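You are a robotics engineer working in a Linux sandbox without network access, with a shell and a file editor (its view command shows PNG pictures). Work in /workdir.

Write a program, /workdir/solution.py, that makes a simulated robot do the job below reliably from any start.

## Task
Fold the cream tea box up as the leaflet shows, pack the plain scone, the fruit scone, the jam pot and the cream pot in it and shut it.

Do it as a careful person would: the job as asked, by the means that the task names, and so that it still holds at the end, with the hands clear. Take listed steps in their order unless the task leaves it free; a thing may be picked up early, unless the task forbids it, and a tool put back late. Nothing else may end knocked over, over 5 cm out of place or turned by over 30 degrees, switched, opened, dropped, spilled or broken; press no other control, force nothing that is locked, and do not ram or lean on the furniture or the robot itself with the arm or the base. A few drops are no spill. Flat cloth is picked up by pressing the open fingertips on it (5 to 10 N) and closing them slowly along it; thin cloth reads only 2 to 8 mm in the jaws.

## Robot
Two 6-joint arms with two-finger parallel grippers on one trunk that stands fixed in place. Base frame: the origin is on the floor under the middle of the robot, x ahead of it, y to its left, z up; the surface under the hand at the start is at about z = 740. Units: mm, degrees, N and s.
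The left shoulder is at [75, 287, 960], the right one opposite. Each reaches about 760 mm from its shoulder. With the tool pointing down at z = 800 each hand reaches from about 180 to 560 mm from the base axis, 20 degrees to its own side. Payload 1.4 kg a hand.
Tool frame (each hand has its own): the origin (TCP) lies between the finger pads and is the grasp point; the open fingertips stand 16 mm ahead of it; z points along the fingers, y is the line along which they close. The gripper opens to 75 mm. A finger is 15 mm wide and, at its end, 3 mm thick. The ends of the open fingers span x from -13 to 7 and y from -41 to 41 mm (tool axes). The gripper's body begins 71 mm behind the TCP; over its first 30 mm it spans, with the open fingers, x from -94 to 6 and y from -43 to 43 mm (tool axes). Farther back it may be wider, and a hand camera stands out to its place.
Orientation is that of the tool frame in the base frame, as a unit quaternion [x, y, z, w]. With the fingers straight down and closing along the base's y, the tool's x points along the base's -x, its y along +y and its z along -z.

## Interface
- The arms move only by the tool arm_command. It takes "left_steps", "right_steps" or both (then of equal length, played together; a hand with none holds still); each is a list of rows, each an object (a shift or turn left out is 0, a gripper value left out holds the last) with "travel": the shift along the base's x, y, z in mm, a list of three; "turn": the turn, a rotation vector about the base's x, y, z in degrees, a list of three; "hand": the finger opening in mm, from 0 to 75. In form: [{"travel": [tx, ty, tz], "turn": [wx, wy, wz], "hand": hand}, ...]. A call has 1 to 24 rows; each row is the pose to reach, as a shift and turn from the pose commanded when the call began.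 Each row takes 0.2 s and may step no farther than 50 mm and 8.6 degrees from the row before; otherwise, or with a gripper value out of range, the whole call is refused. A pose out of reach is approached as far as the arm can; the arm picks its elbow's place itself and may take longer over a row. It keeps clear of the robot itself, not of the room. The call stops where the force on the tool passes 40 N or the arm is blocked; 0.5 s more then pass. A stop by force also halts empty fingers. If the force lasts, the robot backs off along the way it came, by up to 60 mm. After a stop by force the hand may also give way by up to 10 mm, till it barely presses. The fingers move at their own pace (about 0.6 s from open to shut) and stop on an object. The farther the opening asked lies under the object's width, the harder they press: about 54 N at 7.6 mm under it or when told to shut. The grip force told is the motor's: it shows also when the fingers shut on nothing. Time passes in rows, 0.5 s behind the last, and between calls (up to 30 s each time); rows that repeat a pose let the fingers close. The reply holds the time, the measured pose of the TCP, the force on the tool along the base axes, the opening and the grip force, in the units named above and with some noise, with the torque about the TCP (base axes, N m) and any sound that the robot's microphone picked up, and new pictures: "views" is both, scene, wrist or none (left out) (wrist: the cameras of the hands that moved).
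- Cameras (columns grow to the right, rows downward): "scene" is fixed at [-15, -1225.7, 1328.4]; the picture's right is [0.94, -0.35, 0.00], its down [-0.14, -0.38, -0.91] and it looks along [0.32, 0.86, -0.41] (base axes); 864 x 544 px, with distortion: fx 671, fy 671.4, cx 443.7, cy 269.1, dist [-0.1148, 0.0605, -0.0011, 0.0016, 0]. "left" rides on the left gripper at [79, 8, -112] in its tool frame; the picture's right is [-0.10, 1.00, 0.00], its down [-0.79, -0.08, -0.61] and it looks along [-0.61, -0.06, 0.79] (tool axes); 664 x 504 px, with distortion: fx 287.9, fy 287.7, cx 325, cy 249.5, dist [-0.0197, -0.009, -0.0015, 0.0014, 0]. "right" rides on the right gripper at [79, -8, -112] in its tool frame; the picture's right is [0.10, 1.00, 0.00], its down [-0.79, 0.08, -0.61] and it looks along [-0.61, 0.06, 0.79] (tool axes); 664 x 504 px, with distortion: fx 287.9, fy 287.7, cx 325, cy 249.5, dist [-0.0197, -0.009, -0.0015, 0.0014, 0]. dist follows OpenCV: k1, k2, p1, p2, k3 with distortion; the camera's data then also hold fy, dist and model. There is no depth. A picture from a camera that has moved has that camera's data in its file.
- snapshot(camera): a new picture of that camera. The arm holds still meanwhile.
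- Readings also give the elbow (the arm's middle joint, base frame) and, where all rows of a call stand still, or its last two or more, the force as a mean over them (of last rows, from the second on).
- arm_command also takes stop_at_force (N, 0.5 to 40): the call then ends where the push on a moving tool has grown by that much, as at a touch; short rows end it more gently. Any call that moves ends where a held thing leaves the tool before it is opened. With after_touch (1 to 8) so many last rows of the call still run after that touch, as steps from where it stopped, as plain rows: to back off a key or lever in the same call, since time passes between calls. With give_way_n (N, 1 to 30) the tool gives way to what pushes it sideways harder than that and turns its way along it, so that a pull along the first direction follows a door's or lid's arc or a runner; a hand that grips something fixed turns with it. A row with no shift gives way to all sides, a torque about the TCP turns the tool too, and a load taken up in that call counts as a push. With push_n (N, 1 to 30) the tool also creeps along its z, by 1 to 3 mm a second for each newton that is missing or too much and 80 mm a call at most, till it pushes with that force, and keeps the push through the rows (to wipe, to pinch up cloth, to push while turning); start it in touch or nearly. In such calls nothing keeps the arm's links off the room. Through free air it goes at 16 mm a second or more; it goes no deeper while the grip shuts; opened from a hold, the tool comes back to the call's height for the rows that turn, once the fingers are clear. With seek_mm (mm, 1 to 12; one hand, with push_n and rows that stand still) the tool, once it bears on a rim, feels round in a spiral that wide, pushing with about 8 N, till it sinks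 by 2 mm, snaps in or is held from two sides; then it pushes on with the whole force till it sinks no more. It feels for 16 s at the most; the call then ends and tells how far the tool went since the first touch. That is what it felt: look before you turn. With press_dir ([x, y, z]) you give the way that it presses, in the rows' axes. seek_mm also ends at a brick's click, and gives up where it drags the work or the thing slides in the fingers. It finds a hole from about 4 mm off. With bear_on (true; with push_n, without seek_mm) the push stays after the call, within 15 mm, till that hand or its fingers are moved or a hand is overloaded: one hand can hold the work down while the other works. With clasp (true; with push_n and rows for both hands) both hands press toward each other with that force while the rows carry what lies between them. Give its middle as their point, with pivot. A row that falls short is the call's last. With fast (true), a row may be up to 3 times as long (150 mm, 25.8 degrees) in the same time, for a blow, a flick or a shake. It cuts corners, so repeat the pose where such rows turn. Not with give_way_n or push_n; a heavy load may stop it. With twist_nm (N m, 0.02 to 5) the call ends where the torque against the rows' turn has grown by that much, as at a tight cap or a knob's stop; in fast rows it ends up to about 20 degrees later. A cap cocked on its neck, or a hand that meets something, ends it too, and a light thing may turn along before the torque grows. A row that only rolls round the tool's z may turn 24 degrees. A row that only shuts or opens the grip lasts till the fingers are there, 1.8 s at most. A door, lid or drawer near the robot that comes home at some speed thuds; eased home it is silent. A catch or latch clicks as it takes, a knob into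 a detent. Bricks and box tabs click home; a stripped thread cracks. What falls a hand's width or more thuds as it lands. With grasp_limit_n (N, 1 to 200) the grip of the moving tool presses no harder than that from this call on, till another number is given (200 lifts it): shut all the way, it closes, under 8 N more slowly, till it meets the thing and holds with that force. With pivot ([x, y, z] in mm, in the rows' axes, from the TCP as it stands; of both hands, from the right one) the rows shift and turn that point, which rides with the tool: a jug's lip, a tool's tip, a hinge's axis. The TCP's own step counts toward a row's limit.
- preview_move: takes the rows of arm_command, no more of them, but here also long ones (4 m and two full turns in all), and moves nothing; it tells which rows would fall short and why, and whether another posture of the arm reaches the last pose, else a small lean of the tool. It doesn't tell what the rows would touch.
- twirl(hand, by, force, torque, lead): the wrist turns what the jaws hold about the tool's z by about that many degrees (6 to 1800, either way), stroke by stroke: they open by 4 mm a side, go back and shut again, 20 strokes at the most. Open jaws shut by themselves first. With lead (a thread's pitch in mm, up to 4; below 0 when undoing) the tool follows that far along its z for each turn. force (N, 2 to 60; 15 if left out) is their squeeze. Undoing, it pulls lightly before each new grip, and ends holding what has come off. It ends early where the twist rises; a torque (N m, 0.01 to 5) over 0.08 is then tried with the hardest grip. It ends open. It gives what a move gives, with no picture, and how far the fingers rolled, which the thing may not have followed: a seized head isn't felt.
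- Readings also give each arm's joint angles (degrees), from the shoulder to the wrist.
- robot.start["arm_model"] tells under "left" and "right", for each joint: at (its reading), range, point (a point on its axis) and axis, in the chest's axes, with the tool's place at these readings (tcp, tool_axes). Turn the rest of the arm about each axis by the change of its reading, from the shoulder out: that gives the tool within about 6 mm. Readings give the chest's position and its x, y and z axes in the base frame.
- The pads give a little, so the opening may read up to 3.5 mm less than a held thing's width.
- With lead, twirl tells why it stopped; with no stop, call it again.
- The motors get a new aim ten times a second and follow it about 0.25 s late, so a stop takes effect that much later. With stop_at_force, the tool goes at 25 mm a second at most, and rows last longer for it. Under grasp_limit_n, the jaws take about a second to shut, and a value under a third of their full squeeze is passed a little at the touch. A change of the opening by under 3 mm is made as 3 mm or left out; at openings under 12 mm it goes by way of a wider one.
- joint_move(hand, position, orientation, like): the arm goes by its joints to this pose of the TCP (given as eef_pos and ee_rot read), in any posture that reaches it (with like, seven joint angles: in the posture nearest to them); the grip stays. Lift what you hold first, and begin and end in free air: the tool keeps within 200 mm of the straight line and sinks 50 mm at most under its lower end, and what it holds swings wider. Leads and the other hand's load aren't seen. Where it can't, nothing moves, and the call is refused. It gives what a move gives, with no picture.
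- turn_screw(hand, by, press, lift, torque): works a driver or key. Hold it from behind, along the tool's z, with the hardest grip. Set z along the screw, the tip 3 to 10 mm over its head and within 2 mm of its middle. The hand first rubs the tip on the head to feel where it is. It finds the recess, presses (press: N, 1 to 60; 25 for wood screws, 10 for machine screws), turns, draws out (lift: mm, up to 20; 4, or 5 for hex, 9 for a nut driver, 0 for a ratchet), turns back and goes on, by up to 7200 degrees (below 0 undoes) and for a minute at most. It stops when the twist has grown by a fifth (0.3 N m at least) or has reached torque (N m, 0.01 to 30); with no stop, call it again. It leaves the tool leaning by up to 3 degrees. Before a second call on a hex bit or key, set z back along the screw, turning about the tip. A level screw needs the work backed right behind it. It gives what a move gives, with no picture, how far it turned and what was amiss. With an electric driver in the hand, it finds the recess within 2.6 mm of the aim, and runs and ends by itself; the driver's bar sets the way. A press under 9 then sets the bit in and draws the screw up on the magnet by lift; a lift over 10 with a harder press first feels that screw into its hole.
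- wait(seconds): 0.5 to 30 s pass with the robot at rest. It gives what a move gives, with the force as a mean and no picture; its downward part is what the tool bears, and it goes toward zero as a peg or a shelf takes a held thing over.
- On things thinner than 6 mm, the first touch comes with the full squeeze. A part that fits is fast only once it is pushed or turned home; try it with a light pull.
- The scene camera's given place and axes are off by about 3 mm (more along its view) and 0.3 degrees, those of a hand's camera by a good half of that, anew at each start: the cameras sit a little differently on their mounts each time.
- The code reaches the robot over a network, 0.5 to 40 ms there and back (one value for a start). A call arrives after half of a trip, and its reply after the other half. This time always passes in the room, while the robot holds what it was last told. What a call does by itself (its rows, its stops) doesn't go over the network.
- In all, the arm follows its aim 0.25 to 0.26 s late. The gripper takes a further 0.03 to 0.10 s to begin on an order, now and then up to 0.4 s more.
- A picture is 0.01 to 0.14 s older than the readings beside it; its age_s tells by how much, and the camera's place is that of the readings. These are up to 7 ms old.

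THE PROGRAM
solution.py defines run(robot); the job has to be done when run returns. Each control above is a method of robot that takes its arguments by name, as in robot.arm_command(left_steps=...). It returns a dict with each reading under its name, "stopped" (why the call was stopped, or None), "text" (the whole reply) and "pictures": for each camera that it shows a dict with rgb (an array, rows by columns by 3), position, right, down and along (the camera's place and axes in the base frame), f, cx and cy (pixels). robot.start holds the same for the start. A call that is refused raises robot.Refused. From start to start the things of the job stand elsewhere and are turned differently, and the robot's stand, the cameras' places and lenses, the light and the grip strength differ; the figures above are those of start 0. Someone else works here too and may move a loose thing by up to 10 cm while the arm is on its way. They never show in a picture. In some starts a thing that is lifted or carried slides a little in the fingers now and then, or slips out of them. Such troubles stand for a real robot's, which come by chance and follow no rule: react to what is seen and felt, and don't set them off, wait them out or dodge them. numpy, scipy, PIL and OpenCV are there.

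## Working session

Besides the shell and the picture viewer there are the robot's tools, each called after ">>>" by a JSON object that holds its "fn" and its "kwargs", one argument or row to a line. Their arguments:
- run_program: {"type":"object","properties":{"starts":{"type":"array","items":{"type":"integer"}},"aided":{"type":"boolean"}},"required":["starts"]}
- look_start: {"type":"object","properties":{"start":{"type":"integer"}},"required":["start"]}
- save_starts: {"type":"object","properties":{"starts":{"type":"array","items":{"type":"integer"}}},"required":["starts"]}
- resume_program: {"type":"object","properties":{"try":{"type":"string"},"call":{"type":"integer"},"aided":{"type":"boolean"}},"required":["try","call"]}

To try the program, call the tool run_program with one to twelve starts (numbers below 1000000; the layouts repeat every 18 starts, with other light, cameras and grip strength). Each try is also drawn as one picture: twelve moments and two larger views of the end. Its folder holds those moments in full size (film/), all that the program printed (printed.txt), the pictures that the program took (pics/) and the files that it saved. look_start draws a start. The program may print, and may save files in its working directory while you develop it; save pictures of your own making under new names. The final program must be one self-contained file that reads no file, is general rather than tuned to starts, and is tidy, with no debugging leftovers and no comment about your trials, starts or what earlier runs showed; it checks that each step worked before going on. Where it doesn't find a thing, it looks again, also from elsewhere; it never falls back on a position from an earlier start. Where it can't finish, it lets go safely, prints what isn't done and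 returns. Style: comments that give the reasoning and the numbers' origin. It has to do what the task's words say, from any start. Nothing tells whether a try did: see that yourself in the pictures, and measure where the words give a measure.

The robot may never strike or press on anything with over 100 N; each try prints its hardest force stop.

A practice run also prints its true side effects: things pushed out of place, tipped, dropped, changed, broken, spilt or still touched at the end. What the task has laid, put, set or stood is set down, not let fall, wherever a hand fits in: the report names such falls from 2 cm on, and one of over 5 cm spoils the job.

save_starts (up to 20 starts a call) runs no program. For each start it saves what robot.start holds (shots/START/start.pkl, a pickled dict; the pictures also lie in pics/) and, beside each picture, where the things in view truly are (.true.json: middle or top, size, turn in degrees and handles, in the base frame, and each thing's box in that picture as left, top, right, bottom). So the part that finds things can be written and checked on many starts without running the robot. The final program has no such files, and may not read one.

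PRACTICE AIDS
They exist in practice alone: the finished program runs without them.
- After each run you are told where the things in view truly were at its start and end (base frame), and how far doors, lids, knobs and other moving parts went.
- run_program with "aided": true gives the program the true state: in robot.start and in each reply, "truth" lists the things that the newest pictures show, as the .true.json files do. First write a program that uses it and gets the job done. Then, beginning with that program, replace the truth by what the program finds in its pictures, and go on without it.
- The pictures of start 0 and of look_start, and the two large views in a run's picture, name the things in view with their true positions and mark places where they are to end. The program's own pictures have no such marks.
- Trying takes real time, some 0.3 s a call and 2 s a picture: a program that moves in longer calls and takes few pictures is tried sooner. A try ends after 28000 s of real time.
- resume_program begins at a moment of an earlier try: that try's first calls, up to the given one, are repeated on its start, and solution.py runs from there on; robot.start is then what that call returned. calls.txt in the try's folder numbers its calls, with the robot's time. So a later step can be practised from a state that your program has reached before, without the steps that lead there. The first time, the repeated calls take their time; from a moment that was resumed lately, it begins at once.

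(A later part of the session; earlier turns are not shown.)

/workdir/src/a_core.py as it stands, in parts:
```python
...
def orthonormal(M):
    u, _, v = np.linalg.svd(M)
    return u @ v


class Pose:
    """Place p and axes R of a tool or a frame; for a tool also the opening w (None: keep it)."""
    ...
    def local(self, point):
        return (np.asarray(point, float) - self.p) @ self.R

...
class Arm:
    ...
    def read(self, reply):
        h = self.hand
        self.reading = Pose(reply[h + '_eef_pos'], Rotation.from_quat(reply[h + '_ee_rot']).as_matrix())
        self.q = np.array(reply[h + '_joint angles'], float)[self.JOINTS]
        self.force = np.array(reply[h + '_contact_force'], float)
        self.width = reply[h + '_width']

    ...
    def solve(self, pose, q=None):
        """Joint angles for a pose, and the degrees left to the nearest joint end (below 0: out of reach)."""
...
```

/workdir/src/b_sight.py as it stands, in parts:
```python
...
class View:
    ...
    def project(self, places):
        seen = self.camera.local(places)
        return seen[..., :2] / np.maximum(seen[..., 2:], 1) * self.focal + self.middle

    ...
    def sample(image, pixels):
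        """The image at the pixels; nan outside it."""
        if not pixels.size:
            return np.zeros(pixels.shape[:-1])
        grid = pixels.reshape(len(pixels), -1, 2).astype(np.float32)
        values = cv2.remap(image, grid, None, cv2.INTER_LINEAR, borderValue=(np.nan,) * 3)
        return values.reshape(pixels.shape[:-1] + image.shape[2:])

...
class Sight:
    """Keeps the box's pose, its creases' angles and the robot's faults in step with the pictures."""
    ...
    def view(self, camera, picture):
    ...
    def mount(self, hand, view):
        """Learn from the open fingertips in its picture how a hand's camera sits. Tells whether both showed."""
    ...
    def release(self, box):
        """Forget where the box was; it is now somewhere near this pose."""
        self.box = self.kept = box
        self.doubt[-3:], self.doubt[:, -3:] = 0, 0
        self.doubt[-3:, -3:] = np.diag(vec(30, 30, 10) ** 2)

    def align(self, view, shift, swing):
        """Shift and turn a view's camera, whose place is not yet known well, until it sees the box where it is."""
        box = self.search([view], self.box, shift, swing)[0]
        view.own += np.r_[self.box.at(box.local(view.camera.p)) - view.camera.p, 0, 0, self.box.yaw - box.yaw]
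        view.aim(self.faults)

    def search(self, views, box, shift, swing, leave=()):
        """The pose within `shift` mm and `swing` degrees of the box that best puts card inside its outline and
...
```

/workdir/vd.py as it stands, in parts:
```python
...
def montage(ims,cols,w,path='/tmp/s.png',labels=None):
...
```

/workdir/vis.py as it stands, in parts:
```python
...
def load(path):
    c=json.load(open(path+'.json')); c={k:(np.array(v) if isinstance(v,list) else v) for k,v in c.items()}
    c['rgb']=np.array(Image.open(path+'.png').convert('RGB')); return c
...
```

>>> {"fn": "run_program", "kwargs": {
  "starts": [20,22,23,25,30,33],
  "aided": true
}}

```text
start 20: the program ran to its end; ended at 12 s after 15 calls; force stops 0; side effects: none; picture: runs/071_start20/film.png
truly, at the start (base frame, mm): cream tea box middle [457.0, 111.0, 741.0], turned 142.0 degrees; plain scone middle [541.0, 491.0, 760.0], turned 151.0 degrees; cream tea box inside top [456.0, 109.0, 743.0], turned 142.0 degrees; fruit scone middle [619.0, 447.0, 760.0], turned -169.0 degrees; jam pot middle [561.0, -283.0, 760.0], turned 177.0 degrees; cream pot middle [556.0, -373.0, 759.0], turned 177.0 degrees; cream tea box lid middle [325.0, -60.0, 741.0], turned to -0.0 degrees (shut 90.0, open 0.0); cream tea box lid flap middle [264.0, -140.0, 741.0], turned to 0.0 degrees (shut 90.0, open 0.0); cream tea box left lid wing middle [400.0, -121.0, 741.0], turned to 0.0 degrees (shut 90.0, open 0.0); cream tea box right side middle [374.0, 175.0, 741.0], turned to 0.0 degrees (shut 90.0, open 0.0); cream tea box right lid wing middle [247.0, -4.0, 741.0], turned to 0.0 degrees (shut 90.0, open 0.0); cream tea box right front ear middle [443.0, 265.0,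 741.0], turned to 0.0 degrees (shut 90.0, open 0.0); cream tea box back wall middle [390.0, 23.0, 741.0], turned to -0.0 degrees (shut 90.0, open 0.0); cream tea box right back ear middle [307.0, 88.0, 741.0], turned to 0.0 degrees (shut 90.0, open 0.0); cream tea box left back ear middle [474.0, -41.0, 741.0], turned to 0.0 degrees (shut 90.0, open 0.0); cream tea box front wall middle [525.0, 199.0, 741.0], turned to -0.0 degrees (shut 90.0, open 0.0)
truly, at the end (base frame, mm): cream tea box middle [457.0, 111.0, 741.0], turned 142.0 degrees; plain scone middle [541.0, 491.0, 760.0], turned 151.0 degrees; cream tea box inside top [456.0, 109.0, 743.0], turned 142.0 degrees; fruit scone middle [619.0, 447.0, 760.0], turned -169.0 degrees; jam pot middle [561.0, -283.0, 760.0], turned 177.0 degrees; cream pot middle [556.0, -373.0, 759.0], turned 177.0 degrees; cream tea box right side middle [374.0, 175.0, 741.0], turned to 0.0 degrees (shut 90.0, open 0.0); cream tea box left lid wing middle [400.0, -121.0, 741.0], turned to 0.0 degrees (shut 90.0, open 0.0); cream tea box right back ear middle [307.0, 88.0, 741.0], turned to 0.0 degrees (shut 90.0, open 0.0); cream tea box right front ear middle [443.0, 265.0, 741.0], turned to 0.0 degrees (shut 90.0, open 0.0); cream tea box back wall middle [390.0, 23.0, 741.0], turned to -0.0 degrees (shut 90.0, open 0.0); cream tea box lid flap middle [264.0, -140.0, 741.0], turned to 0.0 degrees (shut 90.0, open 0.0); cream tea box front wall middle [525.0, 199.0, 741.0], turned to -0.0 degrees (shut 90.0, open 0.0); cream tea box lid middle [325.0, -60.0, 741.0], turned to -0.0 degrees (shut 90.0, open 0.0); cream tea box wall top middle [540.0, 218.0, 741.0], turned to -0.0 degrees (shut 90.0, open 0.0); cream tea box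 left back ear middle [474.0, -41.0, 741.0], turned to 0.0 degrees (shut 90.0, open 0.0)
truly, parts that move: cream tea box lid turns from 90 (shut) to 0 (open) degrees: -0 at the start, -0 to -0 on the way, -0 at the end; cream tea box lid flap turns from 90 (shut) to 0 (open) degrees: 0 at the start, 0 to 0 on the way, 0 at the end; cream tea box left lid wing turns from 90 (shut) to 0 (open) degrees: 0 at the start, 0 to 0 on the way, 0 at the end; cream tea box right side turns from 90 (shut) to 0 (open) degrees: 0 at the start, 0 to 0 on the way, 0 at the end; cream tea box right lid wing turns from 90 (shut) to 0 (open) degrees: 0 at the start, 0 to 0 on the way, 0 at the end; cream tea box right front ear turns from 90 (shut) to 0 (open) degrees: 0 at the start, 0 to 0 on the way, 0 at the end; cream tea box back wall turns from 90 (shut) to 0 (open) degrees: -0 at the start, -0 to -0 on the way, -0 at the end; cream tea box right back ear turns from 90 (shut) to 0 (open) degrees: 0 at the start, 0 to 0 on the way, 0 at the end

start 22: the program ran to its end; ended at 12 s after 15 calls; force stops 0; side effects: none; picture: runs/071_start22/film.png
truly, at the start (base frame, mm): cream tea box middle [501.0, -10.0, 741.0], turned 169.0 degrees; plain scone middle [432.0, 343.0, 760.0], turned 156.0 degrees; cream tea box inside top [501.0, -12.0, 743.0], turned 169.0 degrees; fruit scone middle [514.0, 307.0, 760.0], turned -164.0 degrees; jam pot middle [502.0, -493.0, 760.0], turned -45.0 degrees; cream pot middle [565.0, -429.0, 759.0], turned -45.0 degrees; cream tea box right lid wing middle [366.0, -208.0, 741.0], turned to 0.0 degrees (shut 90.0, open 0.0); cream tea box lid middle [461.0, -223.0, 741.0], turned to 0.0 degrees (shut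 90.0, open 0.0); cream tea box right back ear middle [377.0, -99.0, 741.0], turned to 0.0 degrees (shut 90.0, open 0.0); cream tea box back wall middle [481.0, -119.0, 741.0], turned to -0.0 degrees (shut 90.0, open 0.0); cream tea box lid flap middle [442.0, -322.0, 741.0], turned to 0.0 degrees (shut 90.0, open 0.0); cream tea box right front ear middle [419.0, 120.0, 741.0], turned to -0.0 degrees (shut 90.0, open 0.0); cream tea box right side middle [398.0, 9.0, 741.0], turned to 0.0 degrees (shut 90.0, open 0.0); cream tea box left lid wing middle [555.0, -244.0, 741.0], turned to 0.0 degrees (shut 90.0, open 0.0); cream tea box left back ear middle [584.0, -138.0, 741.0], turned to 0.0 degrees (shut 90.0, open 0.0); cream tea box front wall middle [522.0, 98.0, 741.0], turned to -0.0 degrees (shut 90.0, open 0.0)
truly, at the end (base frame, mm): cream tea box middle [501.0, -10.0, 741.0], turned 169.0 degrees; plain scone middle [432.0, 343.0, 760.0], turned 156.0 degrees; cream tea box inside top [501.0, -12.0, 743.0], turned 169.0 degrees; fruit scone middle [514.0, 307.0, 760.0], turned -164.0 degrees; jam pot middle [502.0, -493.0, 760.0], turned -45.0 degrees; cream pot middle [565.0, -429.0, 759.0], turned -45.0 degrees; cream tea box right lid wing middle [366.0, -208.0, 741.0], turned to 0.0 degrees (shut 90.0, open 0.0); cream tea box right front ear middle [419.0, 120.0, 741.0], turned to -0.0 degrees (shut 90.0, open 0.0); cream tea box lid middle [461.0, -223.0, 741.0], turned to 0.0 degrees (shut 90.0, open 0.0); cream tea box right back ear middle [377.0, -99.0, 741.0], turned to 0.0 degrees (shut 90.0, open 0.0); cream tea box back wall middle [481.0, -119.0, 741.0], turned to -0.0 degrees (shut 90.0, open 0.0); cream tea box right side middle [398.0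, 9.0, 741.0], turned to 0.0 degrees (shut 90.0, open 0.0); cream tea box wall top middle [527.0, 123.0, 741.0], turned to 0.0 degrees (shut 90.0, open 0.0); cream tea box front wall middle [522.0, 98.0, 741.0], turned to -0.0 degrees (shut 90.0, open 0.0); cream tea box inner wall middle [531.0, 147.0, 741.0], turned to 0.0 degrees (shut 90.0, open 0.0); cream tea box lid flap middle [442.0, -322.0, 741.0], turned to 0.0 degrees (shut 90.0, open 0.0)
truly, parts that move: cream tea box right lid wing turns from 90 (shut) to 0 (open) degrees: 0 at the start, 0 to 0 on the way, 0 at the end; cream tea box lid turns from 90 (shut) to 0 (open) degrees: 0 at the start, 0 to 0 on the way, 0 at the end; cream tea box right back ear turns from 90 (shut) to 0 (open) degrees: 0 at the start, 0 to 0 on the way, 0 at the end; cream tea box back wall turns from 90 (shut) to 0 (open) degrees: -0 at the start, -0 to -0 on the way, -0 at the end; cream tea box lid flap turns from 90 (shut) to 0 (open) degrees: 0 at the start, 0 to 0 on the way, 0 at the end; cream tea box right front ear turns from 90 (shut) to 0 (open) degrees: -0 at the start, -0 to -0 on the way, -0 at the end; cream tea box right side turns from 90 (shut) to 0 (open) degrees: 0 at the start, 0 to 0 on the way, 0 at the end; cream tea box left lid wing turns from 90 (shut) to 0 (open) degrees: 0 at the start, 0 to 0 on the way, 0 at the end

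start 23: the program ran to its end; ended at 12 s after 15 calls; force stops 0; side effects: none; picture: runs/071_start23/film.png
truly, at the start (base frame, mm): cream tea box middle [485.0, -126.0, 741.0], turned -176.0 degrees; plain scone middle [474.0, 262.0, 760.0], turned 147.0 degrees; cream tea box inside top [485.0, -128.0, 743.0], turned -176.0 degrees; fruit scone middle [550.0, 213.0, 760.0], turned -173.0 degrees; jam pot middle [330.0, -477.0, 760.0], turned -113.0 degrees; cream pot middle [413.0, -512.0, 759.0], turned -113.0 degrees; cream tea box right back ear middle [387.0, -242.0, 741.0], turned to 0.0 degrees (shut 90.0, open 0.0); cream tea box right side middle [379.0, -133.0, 741.0], turned to 0.0 degrees (shut 90.0, open 0.0); cream tea box right lid wing middle [403.0, -351.0, 741.0], turned to 0.0 degrees (shut 90.0, open 0.0); cream tea box back wall middle [492.0, -237.0, 741.0], turned to -0.0 degrees (shut 90.0, open 0.0); cream tea box lid middle [498.0, -342.0, 741.0], turned to 0.0 degrees (shut 90.0, open 0.0); cream tea box right front ear middle [372.0, -20.0, 741.0], turned to -0.0 degrees (shut 90.0, open 0.0); scone tray middle [512.0, 237.0, 745.0], turned -123.0 degrees; preserves tray middle [372.0, -494.0, 745.0], turned -113.0 degrees; cream tea box lid flap middle [505.0, -443.0, 741.0], turned to 0.0 degrees (shut 90.0, open 0.0); cream tea box front wall middle [478.0, -15.0, 741.0], turned to -0.0 degrees (shut 90.0, open 0.0)
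truly, at the end (base frame, mm): cream tea box middle [485.0, -126.0, 741.0], turned -176.0 degrees; plain scone middle [474.0, 262.0, 760.0], turned 147.0 degrees; cream tea box inside top [485.0, -128.0, 743.0], turned -176.0 degrees; fruit scone middle [550.0, 213.0, 760.0], turned -173.0 degrees; jam pot middle [330.0, -477.0, 760.0], turned -113.0 degrees; cream pot middle [413.0, -512.0, 759.0], turned -113.0 degrees; cream tea box right side middle [379.0, -133.0, 741.0], turned to 0.0 degrees (shut 90.0, open 0.0); cream tea box right back ear middle [387.0, -242.0, 741.0], turned to 0.0 degrees (shut 90.0, open 0.0); cream tea box back wall middle [492.0, -237.0, 741.0], turned to -0.0 degrees (shut 90.0, open 0.0); cream tea box inner wall middle [475.0, 34.0, 741.0], turned to 0.0 degrees (shut 90.0, open 0.0); scone tray middle [512.0, 237.0, 745.0], turned -123.0 degrees; cream tea box wall top middle [476.0, 9.0, 741.0], turned to -0.0 degrees (shut 90.0, open 0.0); cream tea box right lid wing middle [403.0, -351.0, 741.0], turned to 0.0 degrees (shut 90.0, open 0.0); cream tea box right front ear middle [372.0, -20.0, 741.0], turned to -0.0 degrees (shut 90.0, open 0.0); cream tea box front wall middle [478.0, -15.0, 741.0], turned to -0.0 degrees (shut 90.0, open 0.0); cream tea box lid middle [498.0, -342.0, 741.0], turned to 0.0 degrees (shut 90.0, open 0.0)
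truly, parts that move: cream tea box right back ear turns from 90 (shut) to 0 (open) degrees: 0 at the start, 0 to 0 on the way, 0 at the end; cream tea box right side turns from 90 (shut) to 0 (open) degrees: 0 at the start, 0 to 0 on the way, 0 at the end; cream tea box right lid wing turns from 90 (shut) to 0 (open) degrees: 0 at the start, 0 to 0 on the way, 0 at the end; cream tea box back wall turns from 90 (shut) to 0 (open) degrees: -0 at the start, -0 to -0 on the way, -0 at the end; cream tea box lid turns from 90 (shut) to 0 (open) degrees: 0 at the start, 0 to 0 on the way, 0 at the end; cream tea box right front ear turns from 90 (shut) to 0 (open) degrees: -0 at the start, -0 to -0 on the way, -0 at the end; cream tea box lid flap turns from 90 (shut) to 0 (open) degrees: 0 at the start, 0 to 0 on the way, 0 at the end; cream tea box front wall turns from 90 (shut) to 0 (open) degrees: -0 at the start, -0 to -0 on the way, -0 at the end

start 25: the program ran to its end; ended at 12 s after 15 calls; force stops 0; side effects: none; picture: runs/071_start25/film.png
truly, at the start (base frame, mm): cream tea box middle [340.0, 103.0, 741.0], turned 167.0 degrees; plain scone middle [405.0, 417.0, 760.0], turned -111.0 degrees; cream tea box inside top [340.0, 101.0, 743.0], turned 167.0 degrees; fruit scone middle [437.0, 501.0, 760.0], turned -71.0 degrees; jam pot middle [389.0, -357.0, 760.0], turned -66.0 degrees; cream pot middle [471.0, -321.0, 759.0], turned -66.0 degrees; cream tea box front wall middle [366.0, 211.0, 741.0], turned to -0.0 degrees (shut 90.0, open 0.0); cream tea box wall top middle [372.0, 235.0, 741.0], turned to 0.0 degrees (shut 90.0, open 0.0); cream tea box inner wall middle [378.0, 259.0, 741.0], turned to 0.0 degrees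 (shut 90.0, open 0.0); cream tea box right front ear middle [264.0, 237.0, 741.0], turned to -0.0 degrees (shut 90.0, open 0.0); cream tea box right side middle [238.0, 128.0, 741.0], turned to 0.0 degrees (shut 90.0, open 0.0); cream tea box lid middle [290.0, -107.0, 741.0], turned to 0.0 degrees (shut 90.0, open 0.0); cream tea box left front ear middle [469.0, 188.0, 741.0], turned to -0.0 degrees (shut 90.0, open 0.0); cream tea box right lid wing middle [196.0, -88.0, 741.0], turned to 0.0 degrees (shut 90.0, open 0.0); cream tea box back wall middle [314.0, -5.0, 741.0], turned to -0.0 degrees (shut 90.0, open 0.0); cream tea box right back ear middle [212.0, 21.0, 741.0], turned to 0.0 degrees (shut 90.0, open 0.0)
truly, at the end (base frame, mm): cream tea box middle [340.0, 103.0, 741.0], turned 167.0 degrees; plain scone middle [405.0, 417.0, 760.0], turned -111.0 degrees; cream tea box inside top [340.0, 101.0, 743.0], turned 167.0 degrees; fruit scone middle [437.0, 501.0, 760.0], turned -71.0 degrees; jam pot middle [389.0, -357.0, 760.0], turned -66.0 degrees; cream pot middle [471.0, -321.0, 759.0], turned -66.0 degrees; cream tea box front wall middle [366.0, 211.0, 741.0], turned to -0.0 degrees (shut 90.0, open 0.0); cream tea box left lid wing middle [382.0, -132.0, 741.0], turned to 0.0 degrees (shut 90.0, open 0.0); cream tea box wall top middle [372.0, 235.0, 741.0], turned to 0.0 degrees (shut 90.0, open 0.0); cream tea box left front ear middle [469.0, 188.0, 741.0], turned to -0.0 degrees (shut 90.0, open 0.0); cream tea box left side middle [443.0, 78.0, 741.0], turned to 0.0 degrees (shut 90.0, open 0.0); cream tea box inner wall middle [378.0, 259.0, 741.0], turned to 0.0 degrees (shut 90.0, open 0.0); cream tea box lid flap middle [266.0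, -205.0, 741.0], turned to 0.0 degrees (shut 90.0, open 0.0); cream tea box lid middle [290.0, -107.0, 741.0], turned to 0.0 degrees (shut 90.0, open 0.0); cream tea box right front ear middle [264.0, 237.0, 741.0], turned to -0.0 degrees (shut 90.0, open 0.0); cream tea box right side middle [238.0, 128.0, 741.0], turned to 0.0 degrees (shut 90.0, open 0.0)
truly, parts that move: cream tea box front wall turns from 90 (shut) to 0 (open) degrees: -0 at the start, -0 to -0 on the way, -0 at the end; cream tea box wall top turns from 90 (shut) to 0 (open) degrees: 0 at the start, 0 to 0 on the way, 0 at the end; cream tea box inner wall turns from 90 (shut) to 0 (open) degrees: 0 at the start, 0 to 0 on the way, 0 at the end; cream tea box right front ear turns from 90 (shut) to 0 (open) degrees: -0 at the start, -0 to -0 on the way, -0 at the end; cream tea box right side turns from 90 (shut) to 0 (open) degrees: 0 at the start, 0 to 0 on the way, 0 at the end; cream tea box lid turns from 90 (shut) to 0 (open) degrees: 0 at the start, 0 to 0 on the way, 0 at the end; cream tea box left front ear turns from 90 (shut) to 0 (open) degrees: -0 at the start, -0 to -0 on the way, -0 at the end; cream tea box right lid wing turns from 90 (shut) to 0 (open) degrees: 0 at the start, 0 to 0 on the way, 0 at the end

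start 30: the program ran to its end; ended at 12 s after 15 calls; force stops 0; side effects: none; picture: runs/071_start30/film.png
truly, at the start (base frame, mm): cream tea box middle [419.0, -43.0, 741.0], turned -178.0 degrees; plain scone middle [363.0, 320.0, 760.0], turned 107.0 degrees; cream tea box inside top [419.0, -44.0, 743.0], turned -178.0 degrees; fruit scone middle [390.0, 234.0, 760.0], turned 147.0 degrees; jam pot middle [436.0, -469.0, 760.0], turned -161.0 degrees; cream pot middle [466.0, -554.0, 759.0], turned -161.0 degrees; cream tea box right front ear middle [310.0, 67.0, 741.0], turned to -0.0 degrees (shut 90.0, open 0.0); cream tea box right lid wing middle [331.0, -265.0, 741.0], turned to 0.0 degrees (shut 90.0, open 0.0); cream tea box right back ear middle [318.0, -156.0, 741.0], turned to 0.0 degrees (shut 90.0, open 0.0); cream tea box front wall middle [416.0, 68.0, 741.0], turned to -0.0 degrees (shut 90.0, open 0.0); cream tea box wall top middle [415.0, 93.0, 741.0], turned to 0.0 degrees (shut 90.0, open 0.0); cream tea box inner wall middle [414.0, 117.0, 741.0], turned to 0.0 degrees (shut 90.0, open 0.0); cream tea box lid middle [427.0, -259.0, 741.0], turned to 0.0 degrees (shut 90.0, open 0.0); cream tea box right side middle [314.0, -46.0, 741.0], turned to 0.0 degrees (shut 90.0, open 0.0); cream tea box back wall middle [423.0, -153.0, 741.0], turned to -0.0 degrees (shut 90.0, open 0.0); cream tea box lid flap middle [430.0, -360.0, 741.0], turned to 0.0 degrees (shut 90.0, open 0.0)
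truly, at the end (base frame, mm): cream tea box middle [419.0, -43.0, 741.0], turned -178.0 degrees; plain scone middle [363.0, 320.0, 760.0], turned 107.0 degrees; cream tea box inside top [419.0, -44.0, 743.0], turned -178.0 degrees; fruit scone middle [390.0, 234.0, 760.0], turned 147.0 degrees; jam pot middle [436.0, -469.0, 760.0], turned -161.0 degrees; cream pot middle [466.0, -554.0, 759.0], turned -161.0 degrees; cream tea box inner wall middle [414.0, 117.0, 741.0], turned to 0.0 degrees (shut 90.0, open 0.0); cream tea box back wall middle [423.0, -153.0, 741.0], turned to -0.0 degrees (shut 90.0, open 0.0); cream tea box wall top middle [415.0, 93.0, 741.0], turned to 0.0 degrees (shut 90.0, open 0.0); cream tea box right back ear middle [318.0, -156.0, 741.0], turned to 0.0 degrees (shut 90.0, open 0.0); cream tea box front wall middle [416.0, 68.0, 741.0], turned to -0.0 degrees (shut 90.0, open 0.0); cream tea box lid middle [427.0, -259.0, 741.0], turned to 0.0 degrees (shut 90.0, open 0.0); cream tea box right lid wing middle [331.0, -265.0, 741.0], turned to 0.0 degrees (shut 90.0, open 0.0); cream tea box right front ear middle [310.0, 67.0, 741.0], turned to -0.0 degrees (shut 90.0, open 0.0); scone tray middle [377.0, 277.0, 745.0], turned -163.0 degrees; cream tea box left back ear middle [528.0, -149.0, 741.0], turned to 0.0 degrees (shut 90.0, open 0.0)
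truly, parts that move: cream tea box right front ear turns from 90 (shut) to 0 (open) degrees: -0 at the start, -0 to -0 on the way, -0 at the end; cream tea box right lid wing turns from 90 (shut) to 0 (open) degrees: 0 at the start, 0 to 0 on the way, 0 at the end; cream tea box right back ear turns from 90 (shut) to 0 (open) degrees: 0 at the start, 0 to 0 on the way, 0 at the end; cream tea box front wall turns from 90 (shut) to 0 (open) degrees: -0 at the start, -0 to -0 on the way, -0 at the end; cream tea box wall top turns from 90 (shut) to 0 (open) degrees: 0 at the start, 0 to 0 on the way, 0 at the end; cream tea box inner wall turns from 90 (shut) to 0 (open) degrees: 0 at the start, 0 to 0 on the way, 0 at the end; cream tea box lid turns from 90 (shut) to 0 (open) degrees: 0 at the start, 0 to 0 on the way, 0 at the end; cream tea box right side turns from 90 (shut) to 0 (open) degrees: 0 at the start, 0 to 0 on the way, 0 at the end

start 33: the program ran to its end; ended at 13 s after 15 calls; force stops 0; side effects: none; picture: runs/071_start33/film.png
truly, at the start (base frame, mm): cream tea box middle [349.0, 75.0, 741.0], turned -160.0 degrees; plain scone middle [282.0, 422.0, 760.0], turned 167.0 degrees; cream tea box inside top [350.0, 74.0, 743.0], turned -160.0 degrees; fruit scone middle [370.0, 402.0, 760.0], turned -153.0 degrees; jam pot middle [317.0, -351.0, 760.0], turned -123.0 degrees; cream pot middle [392.0, -400.0, 759.0], turned -123.0 degrees; cream tea box front wall middle [312.0, 180.0, 741.0], turned to -0.0 degrees (shut 90.0, open 0.0); preserves tray middle [354.0, -376.0, 745.0], turned -123.0 degrees; cream tea box wall top middle [304.0, 203.0, 741.0], turned to 0.0 degrees (shut 90.0, open 0.0); cream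 tea box inner wall middle [296.0, 226.0, 741.0], turned to 0.0 degrees (shut 90.0, open 0.0); cream tea box right front ear middle [212.0, 146.0, 741.0], turned to -0.0 degrees (shut 90.0, open 0.0); cream tea box right side middle [250.0, 40.0, 741.0], turned to 0.0 degrees (shut 90.0, open 0.0); cream tea box left front ear middle [411.0, 217.0, 741.0], turned to -0.0 degrees (shut 90.0, open 0.0); cream tea box left side middle [449.0, 111.0, 741.0], turned to 0.0 degrees (shut 90.0, open 0.0); cream tea box back wall middle [387.0, -29.0, 741.0], turned to -0.0 degrees (shut 90.0, open 0.0); cream tea box right back ear middle [287.0, -64.0, 741.0], turned to 0.0 degrees (shut 90.0, open 0.0)
truly, at the end (base frame, mm): cream tea box middle [349.0, 75.0, 741.0], turned -160.0 degrees; plain scone middle [282.0, 422.0, 760.0], turned 167.0 degrees; cream tea box inside top [350.0, 74.0, 743.0], turned -160.0 degrees; fruit scone middle [370.0, 402.0, 760.0], turned -153.0 degrees; jam pot middle [317.0, -351.0, 760.0], turned -123.0 degrees; cream pot middle [392.0, -400.0, 759.0], turned -123.0 degrees; cream tea box right lid wing middle [333.0, -163.0, 741.0], turned to 0.0 degrees (shut 90.0, open 0.0); cream tea box lid middle [422.0, -128.0, 741.0], turned to 0.0 degrees (shut 90.0, open 0.0); cream tea box left front ear middle [411.0, 217.0, 741.0], turned to -0.0 degrees (shut 90.0, open 0.0); cream tea box left side middle [449.0, 111.0, 741.0], turned to 0.0 degrees (shut 90.0, open 0.0); cream tea box front wall middle [312.0, 180.0, 741.0], turned to -0.0 degrees (shut 90.0, open 0.0); cream tea box lid flap middle [456.0, -223.0, 741.0], turned to 0.0 degrees (shut 90.0, open 0.0); cream tea box wall top middle [304.0, 203.0, 741.0], turned to 0.0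 degrees (shut 90.0, open 0.0); cream tea box inner wall middle [296.0, 226.0, 741.0], turned to 0.0 degrees (shut 90.0, open 0.0); cream tea box left lid wing middle [514.0, -99.0, 741.0], turned to 0.0 degrees (shut 90.0, open 0.0); cream tea box back wall middle [387.0, -29.0, 741.0], turned to -0.0 degrees (shut 90.0, open 0.0)
truly, parts that move: cream tea box front wall turns from 90 (shut) to 0 (open) degrees: -0 at the start, -0 to -0 on the way, -0 at the end; cream tea box wall top turns from 90 (shut) to 0 (open) degrees: 0 at the start, 0 to 0 on the way, 0 at the end; cream tea box inner wall turns from 90 (shut) to 0 (open) degrees: 0 at the start, 0 to 0 on the way, 0 at the end; cream tea box right front ear turns from 90 (shut) to 0 (open) degrees: -0 at the start, -0 to -0 on the way, -0 at the end; cream tea box right side turns from 90 (shut) to 0 (open) degrees: 0 at the start, 0 to 0 on the way, 0 at the end; cream tea box left front ear turns from 90 (shut) to 0 (open) degrees: -0 at the start, -0 to -0 on the way, -0 at the end; cream tea box left side turns from 90 (shut) to 0 (open) degrees: 0 at the start, 0 to 0 on the way, 0 at the end; cream tea box back wall turns from 90 (shut) to 0 (open) degrees: -0 at the start, -0 to -0 on the way, -0 at the end
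```

```bash
cd /workdir; ls runs | tail -7
```

```text
070_start0
071_start20
071_start22
071_start23
071_start25
071_start30
071_start33
```

```bash
cd /workdir; cat > /tmp/v3.py <<'E'
exec(open('/workdir/vd.py').read())
def survey(d,verbose=False):
    log=pickle.load(open(d+'/log.pkl','rb')); st=log[0]; arms={h:Arm(st,h) for h in HANDS}; S=Sight(arms); A=[]
    for k in range(3):
        V=[]
        for h,r in zip(HANDS,log[1+2*k:3+2*k]):
            for a in arms.values(): a.read(r)
            V.append(S.view(h,r['pictures'][h]))
        ok=[S.mount(h,v) for h,v in zip(HANDS,V)] if k<2 else ''
        if k==0: S.release(S.search(V[:1],Pose((430,0,740),np.eye(3)),220,51)[0])
        for v in V: S.align(v,40,6)
        S.fit(V,(14,10,6,4),learn=False); sh=S.fit(V,(3,2,2)); A+=V
        if verbose: print(d[-7:],k,ok,np.round(sh,2),S.box.p[:2],round(S.box.yaw,1),V[0].own,V[1].own)
    truth={t['name']:t for r in log for t in r.get('truth',[])}
    return S,A,truth
def top(v,z=742,step=3):
    g=np.stack(np.meshgrid(np.arange(750,100,-step),np.arange(700,-700,-step),z,indexing='ij'),-1)[:,:,0]
    return np.nan_to_num(v.sample(v.rgb,v.project(g))).astype(np.uint8)
if __name__=='__main__':
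    ims=[]
    for d in sorted(glob.glob('/workdir/runs/071*')):
        S,A,T=survey(d,True); print('   ',T['cream tea box']['centre'],T['cream tea box']['yaw']%360-180,*[S.arms[h].fault[16:19] for h in HANDS])
        if d[-2:] in('20','22','25','23'): ims+=[top(v) for v in A]
    montage(ims,3,640)
E
python3 /tmp/v3.py
```

```text
Traceback (most recent call last):
  File "/tmp/v3.py", line 22, in <module>
    S,A,T=survey(d,True); print('   ',T['cream tea box']['centre'],T['cream tea box']['yaw']%360-180,*[S.arms[h].fault[16:19] for h in HANDS])
          ~~~~~~^^^^^^^^
  File "/tmp/v3.py", line 7, in survey
    for a in arms.values(): a.read(r)
                            ~~~~~~^^^
  File "/workdir/src/a_core.py", line 112, in read
    self.reading = Pose(reply[h + '_eef_pos'], Rotation.from_quat(reply[h + '_ee_rot']).as_matrix())
                        ~~~~~^^^^^^^^^^^^^^^^
KeyError: 'left_eef_pos'
```

View /tmp/s.png

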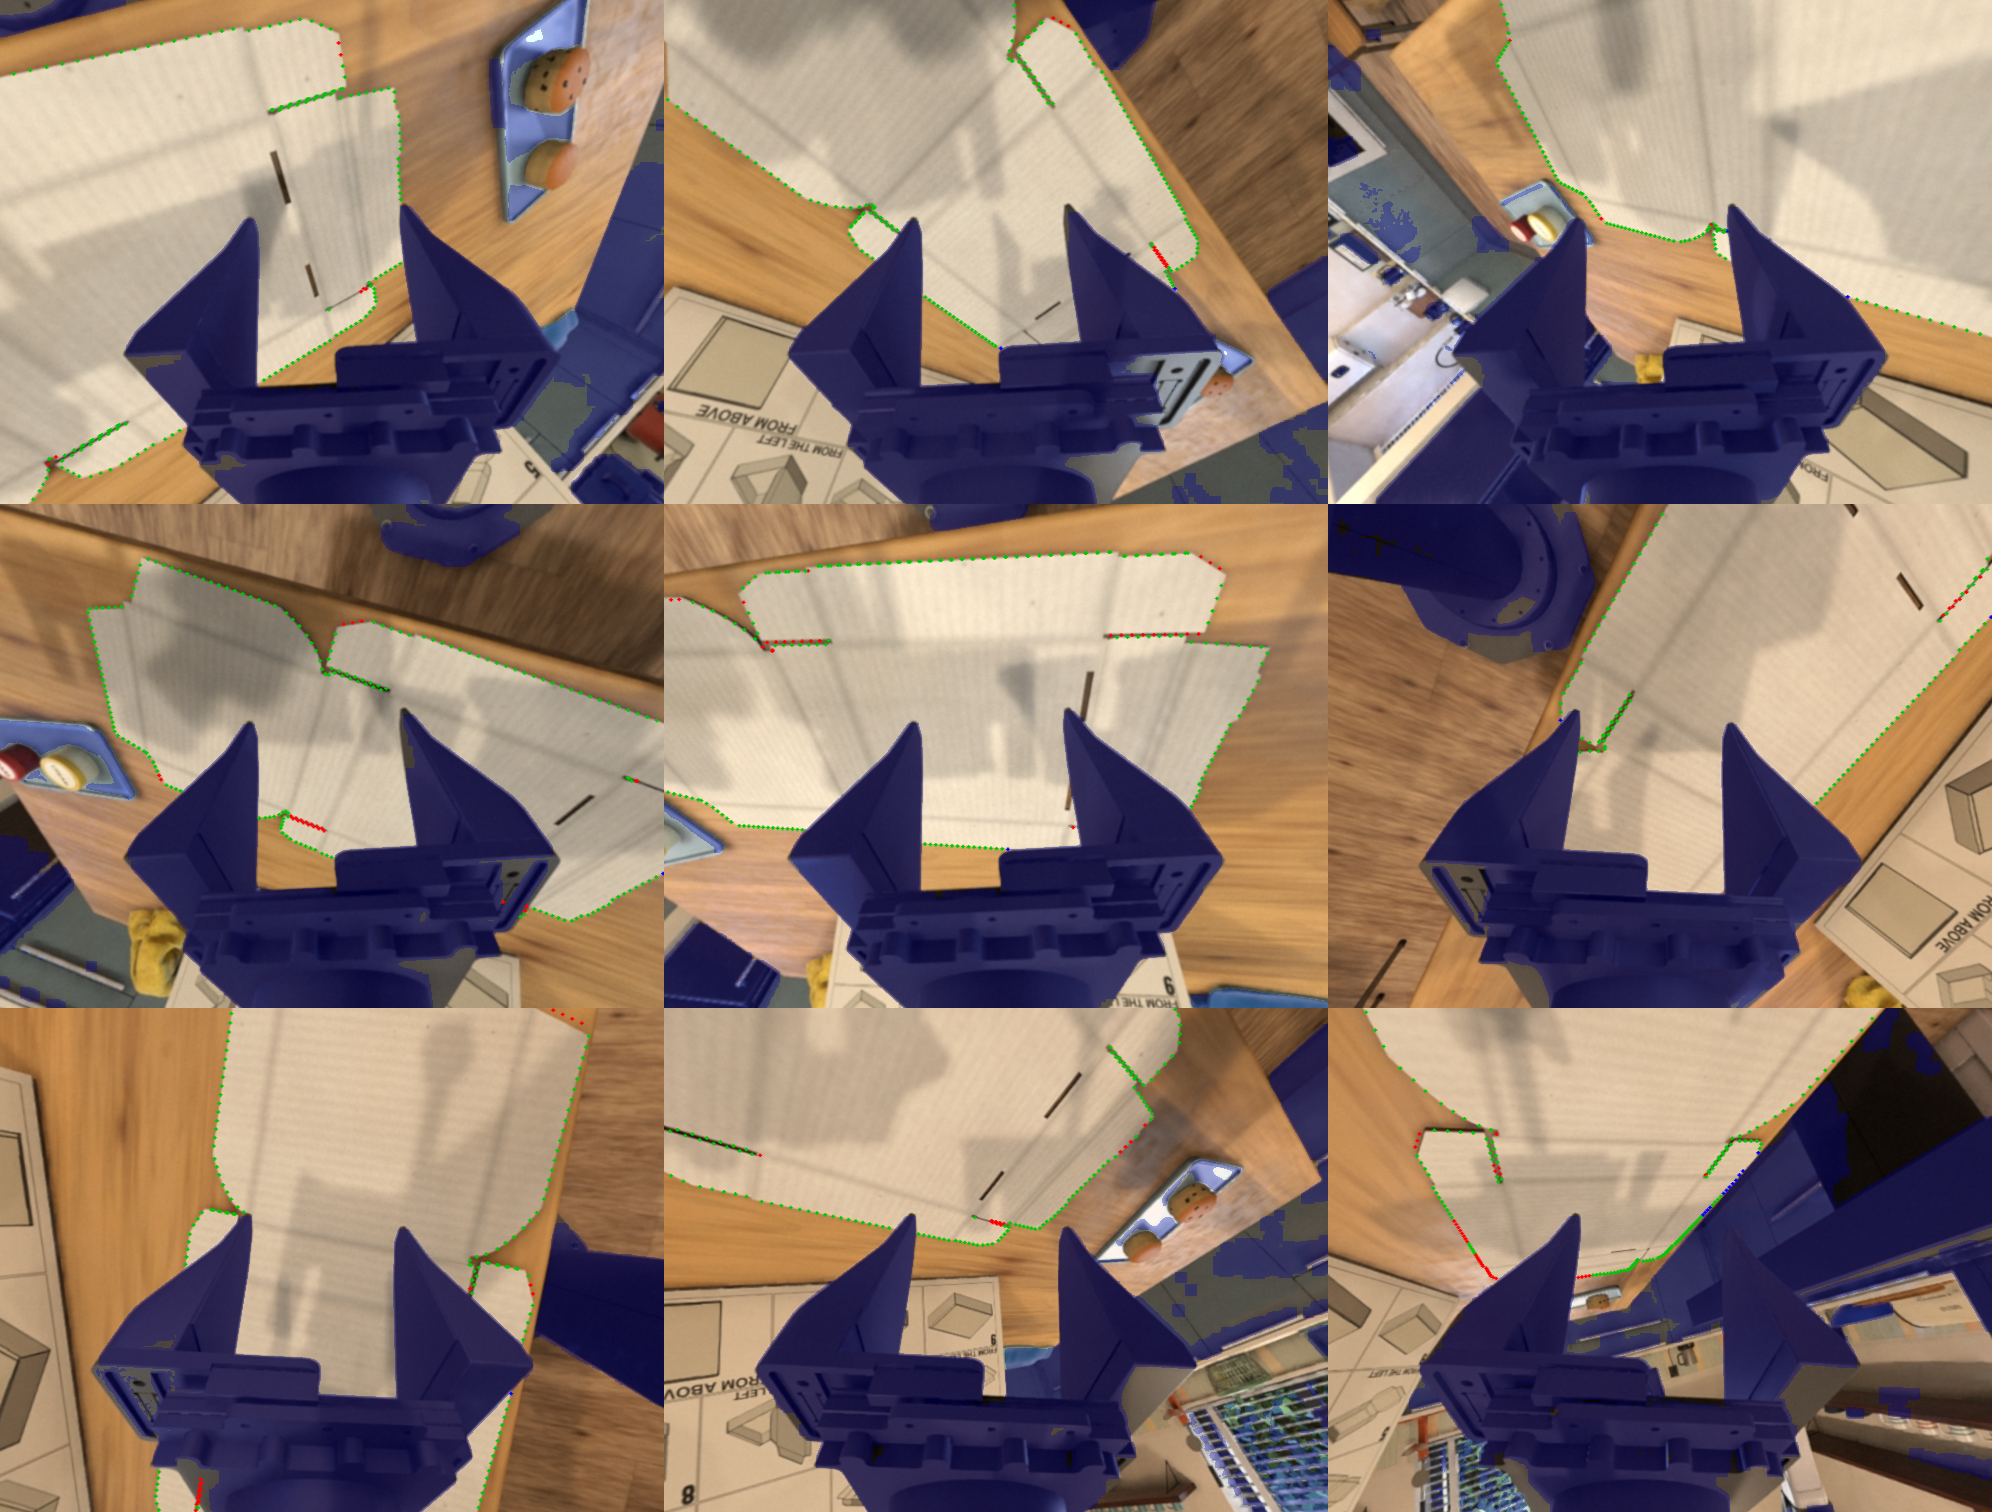

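```bash
cd /workdir; python3 - <<'E'
p='/tmp/v3.py'; s=open(p).read()
s=s.replace("            for a in arms.values(): a.read(r)\n","""            cam=lambda c:Pose(c['position'],orthonormal(np.c_[c['right'],c['down'],c['along']]))
            c0,c1,a=cam(st['pictures'][h]),cam(r['pictures'][h]),arms[h]; t0=Arm(st,h).reading
            a.reading=Pose(c1.at(c0.local(t0.p)),c1.R@c0.R.T@t0.R); a.q=a.solve(a.reading)[0]; a.width=75.05 if k<2 else 0
""")
open(p,'w').write(s)
E
python3 /tmp/v3.py
```

```text
start20 0 [True, True] [0.91 0.85] [442.37 113.36] -36.6 [ 0.04 -0.01  0.13  0.04  0.02  0.01] [-0.03 -0.01  0.04 -0.01  0.   -0.  ]
start20 1 [True, True] [0.91 0.88] [441.4  113.26] -37.1 [-0.17 -0.15  0.24 -0.1  -0.09  0.06] [-0.11  0.1   0.37  0.16 -0.06 -0.3 ]
start20 2  [0.92 0.9 ] [442.5  113.39] -37.2 [-0.14 -0.17 -0.23  0.12 -0.07  0.28] [-0.18 -0.11  0.31 -0.04 -0.03 -0.08]
    [457.0, 111.0, 741.0] -38.0 [0.38 0.61 0.43] [ 1.76 -0.43 -2.05]
start22 0 [True, True] [0.92 0.92] [511.    -7.91] -9.9 [-0.   -0.03 -0.03 -0.01 -0.02 -0.  ] [-0.02  0.03 -0.09  0.01 -0.04  0.  ]
start22 1 [True, True] [0.89 0.85] [511.51  -6.97] -10.5 [-0.09 -0.02  0.34 -0.06 -0.09  0.08] [ 0.03 -0.17  0.46  0.06 -0.12 -0.03]
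start22 2  [0.93 0.91] [511.22  -7.2 ] -10.5 [-0.    0.3   0.04 -0.03  0.07  0.07] [-0.15 -0.04 -0.11 -0.02  0.02  0.07]
    [501.0, -10.0, 741.0] -11.0 [-0.26  0.67  0.98] [-0.7  -0.25  1.85]
start23 0 [True, True] [0.86 0.75] [ 489.05 -115.77] 5.9 [ 0.03 -0.04  0.09  0.04 -0.   -0.  ] [-0.03  0.03 -0.05 -0.   -0.03  0.01]
start23 1 [True, False] [0.76 0.73] [ 482.48 -118.35] 4.9 [ 0.02 -0.1   0.12 -0.07 -0.04  0.03] [0.07 0.14 0.37 0.07 0.03 0.  ]
start23 2  [0.67 0.76] [ 482.19 -118.35] 4.9 [ 0.13  0.21 -0.01  0.07  0.01  0.  ] [-0.19  0.05  0.29  0.01  0.   -0.03]
    [485.0, -126.0, 741.0] 4.0 [-3.51 -0.26  3.16] [0.51 1.33 1.78]
start25 0 [True, True] [0.91 0.9 ] [330.85 103.71] -11.7 [ 0.04 -0.02  0.11  0.02  0.02  0.  ] [-0.03  0.02  0.03 -0.02 -0.02  0.01]
start25 1 [True, True] [0.93 0.72] [329.57 104.45] -13.0 [-0.01 -0.01  0.51 -0.07 -0.07  0.  ] [ 0.02  0.19  0.03  0.14 -0.02  0.02]
start25 2  [0.93 0.87] [329.65 104.5 ] -12.9 [ 0.08  0.06 -0.27  0.03  0.01  0.02] [-0.07 -0.08  0.03  0.02 -0.05 -0.05]
    [340.0, 103.0, 741.0] -13.0 [-1.32  2.07  1.79] [-0.54  1.98  2.02]
start30 0 [True, True] [0.91 0.93] [436.45 -39.19] 2.8 [-0.04 -0.01 -0.09 -0.01 -0.05  0.  ] [ 0.    0.02 -0.13  0.03 -0.04 -0.01]
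start30 1 [True, True] [0.81 0.86] [436.51 -38.07] 2.5 [-0.03 -0.01 -0.01  0.   -0.01 -0.07] [ 0.07 -0.15  0.55  0.09 -0.16 -0.16]
start30 2  [0.93 0.9 ] [436.12 -38.69] 2.3 [-0.16  0.17  0.12 -0.08  0.01 -0.05] [-0.1  -0.24  0.33 -0.02  0.09  0.07]
    [419.0, -43.0, 741.0] 2.0 [-1.8   0.55  4.21] [ 0.36 -1.15  0.3 ]
start33 0 [True, True] [0.82 0.91] [346.49  75.74] 19.7 [ 0.03 -0.03  0.04 -0.    0.   -0.01] [-0.04  0.04 -0.03  0.01 -0.02  0.02]
start33 1 [False, True] [0.76 0.83] [347.56  75.3 ] 19.9 [-0.17  0.    0.15 -0.03  0.01  0.06] [-0.18 -0.02  0.36  0.11 -0.03 -0.01]
start33 2  [0.85 0.86] [347.3   75.52] 19.9 [-0.04  0.05 -0.11  0.06 -0.14 -0.17] [ 0.22 -0.24  0.25  0.03  0.1  -0.02]
    [349.0, 75.0, 741.0] 20.0 [-1.74  0.34  0.31] [-0.15 -1.36 -0.28]
```

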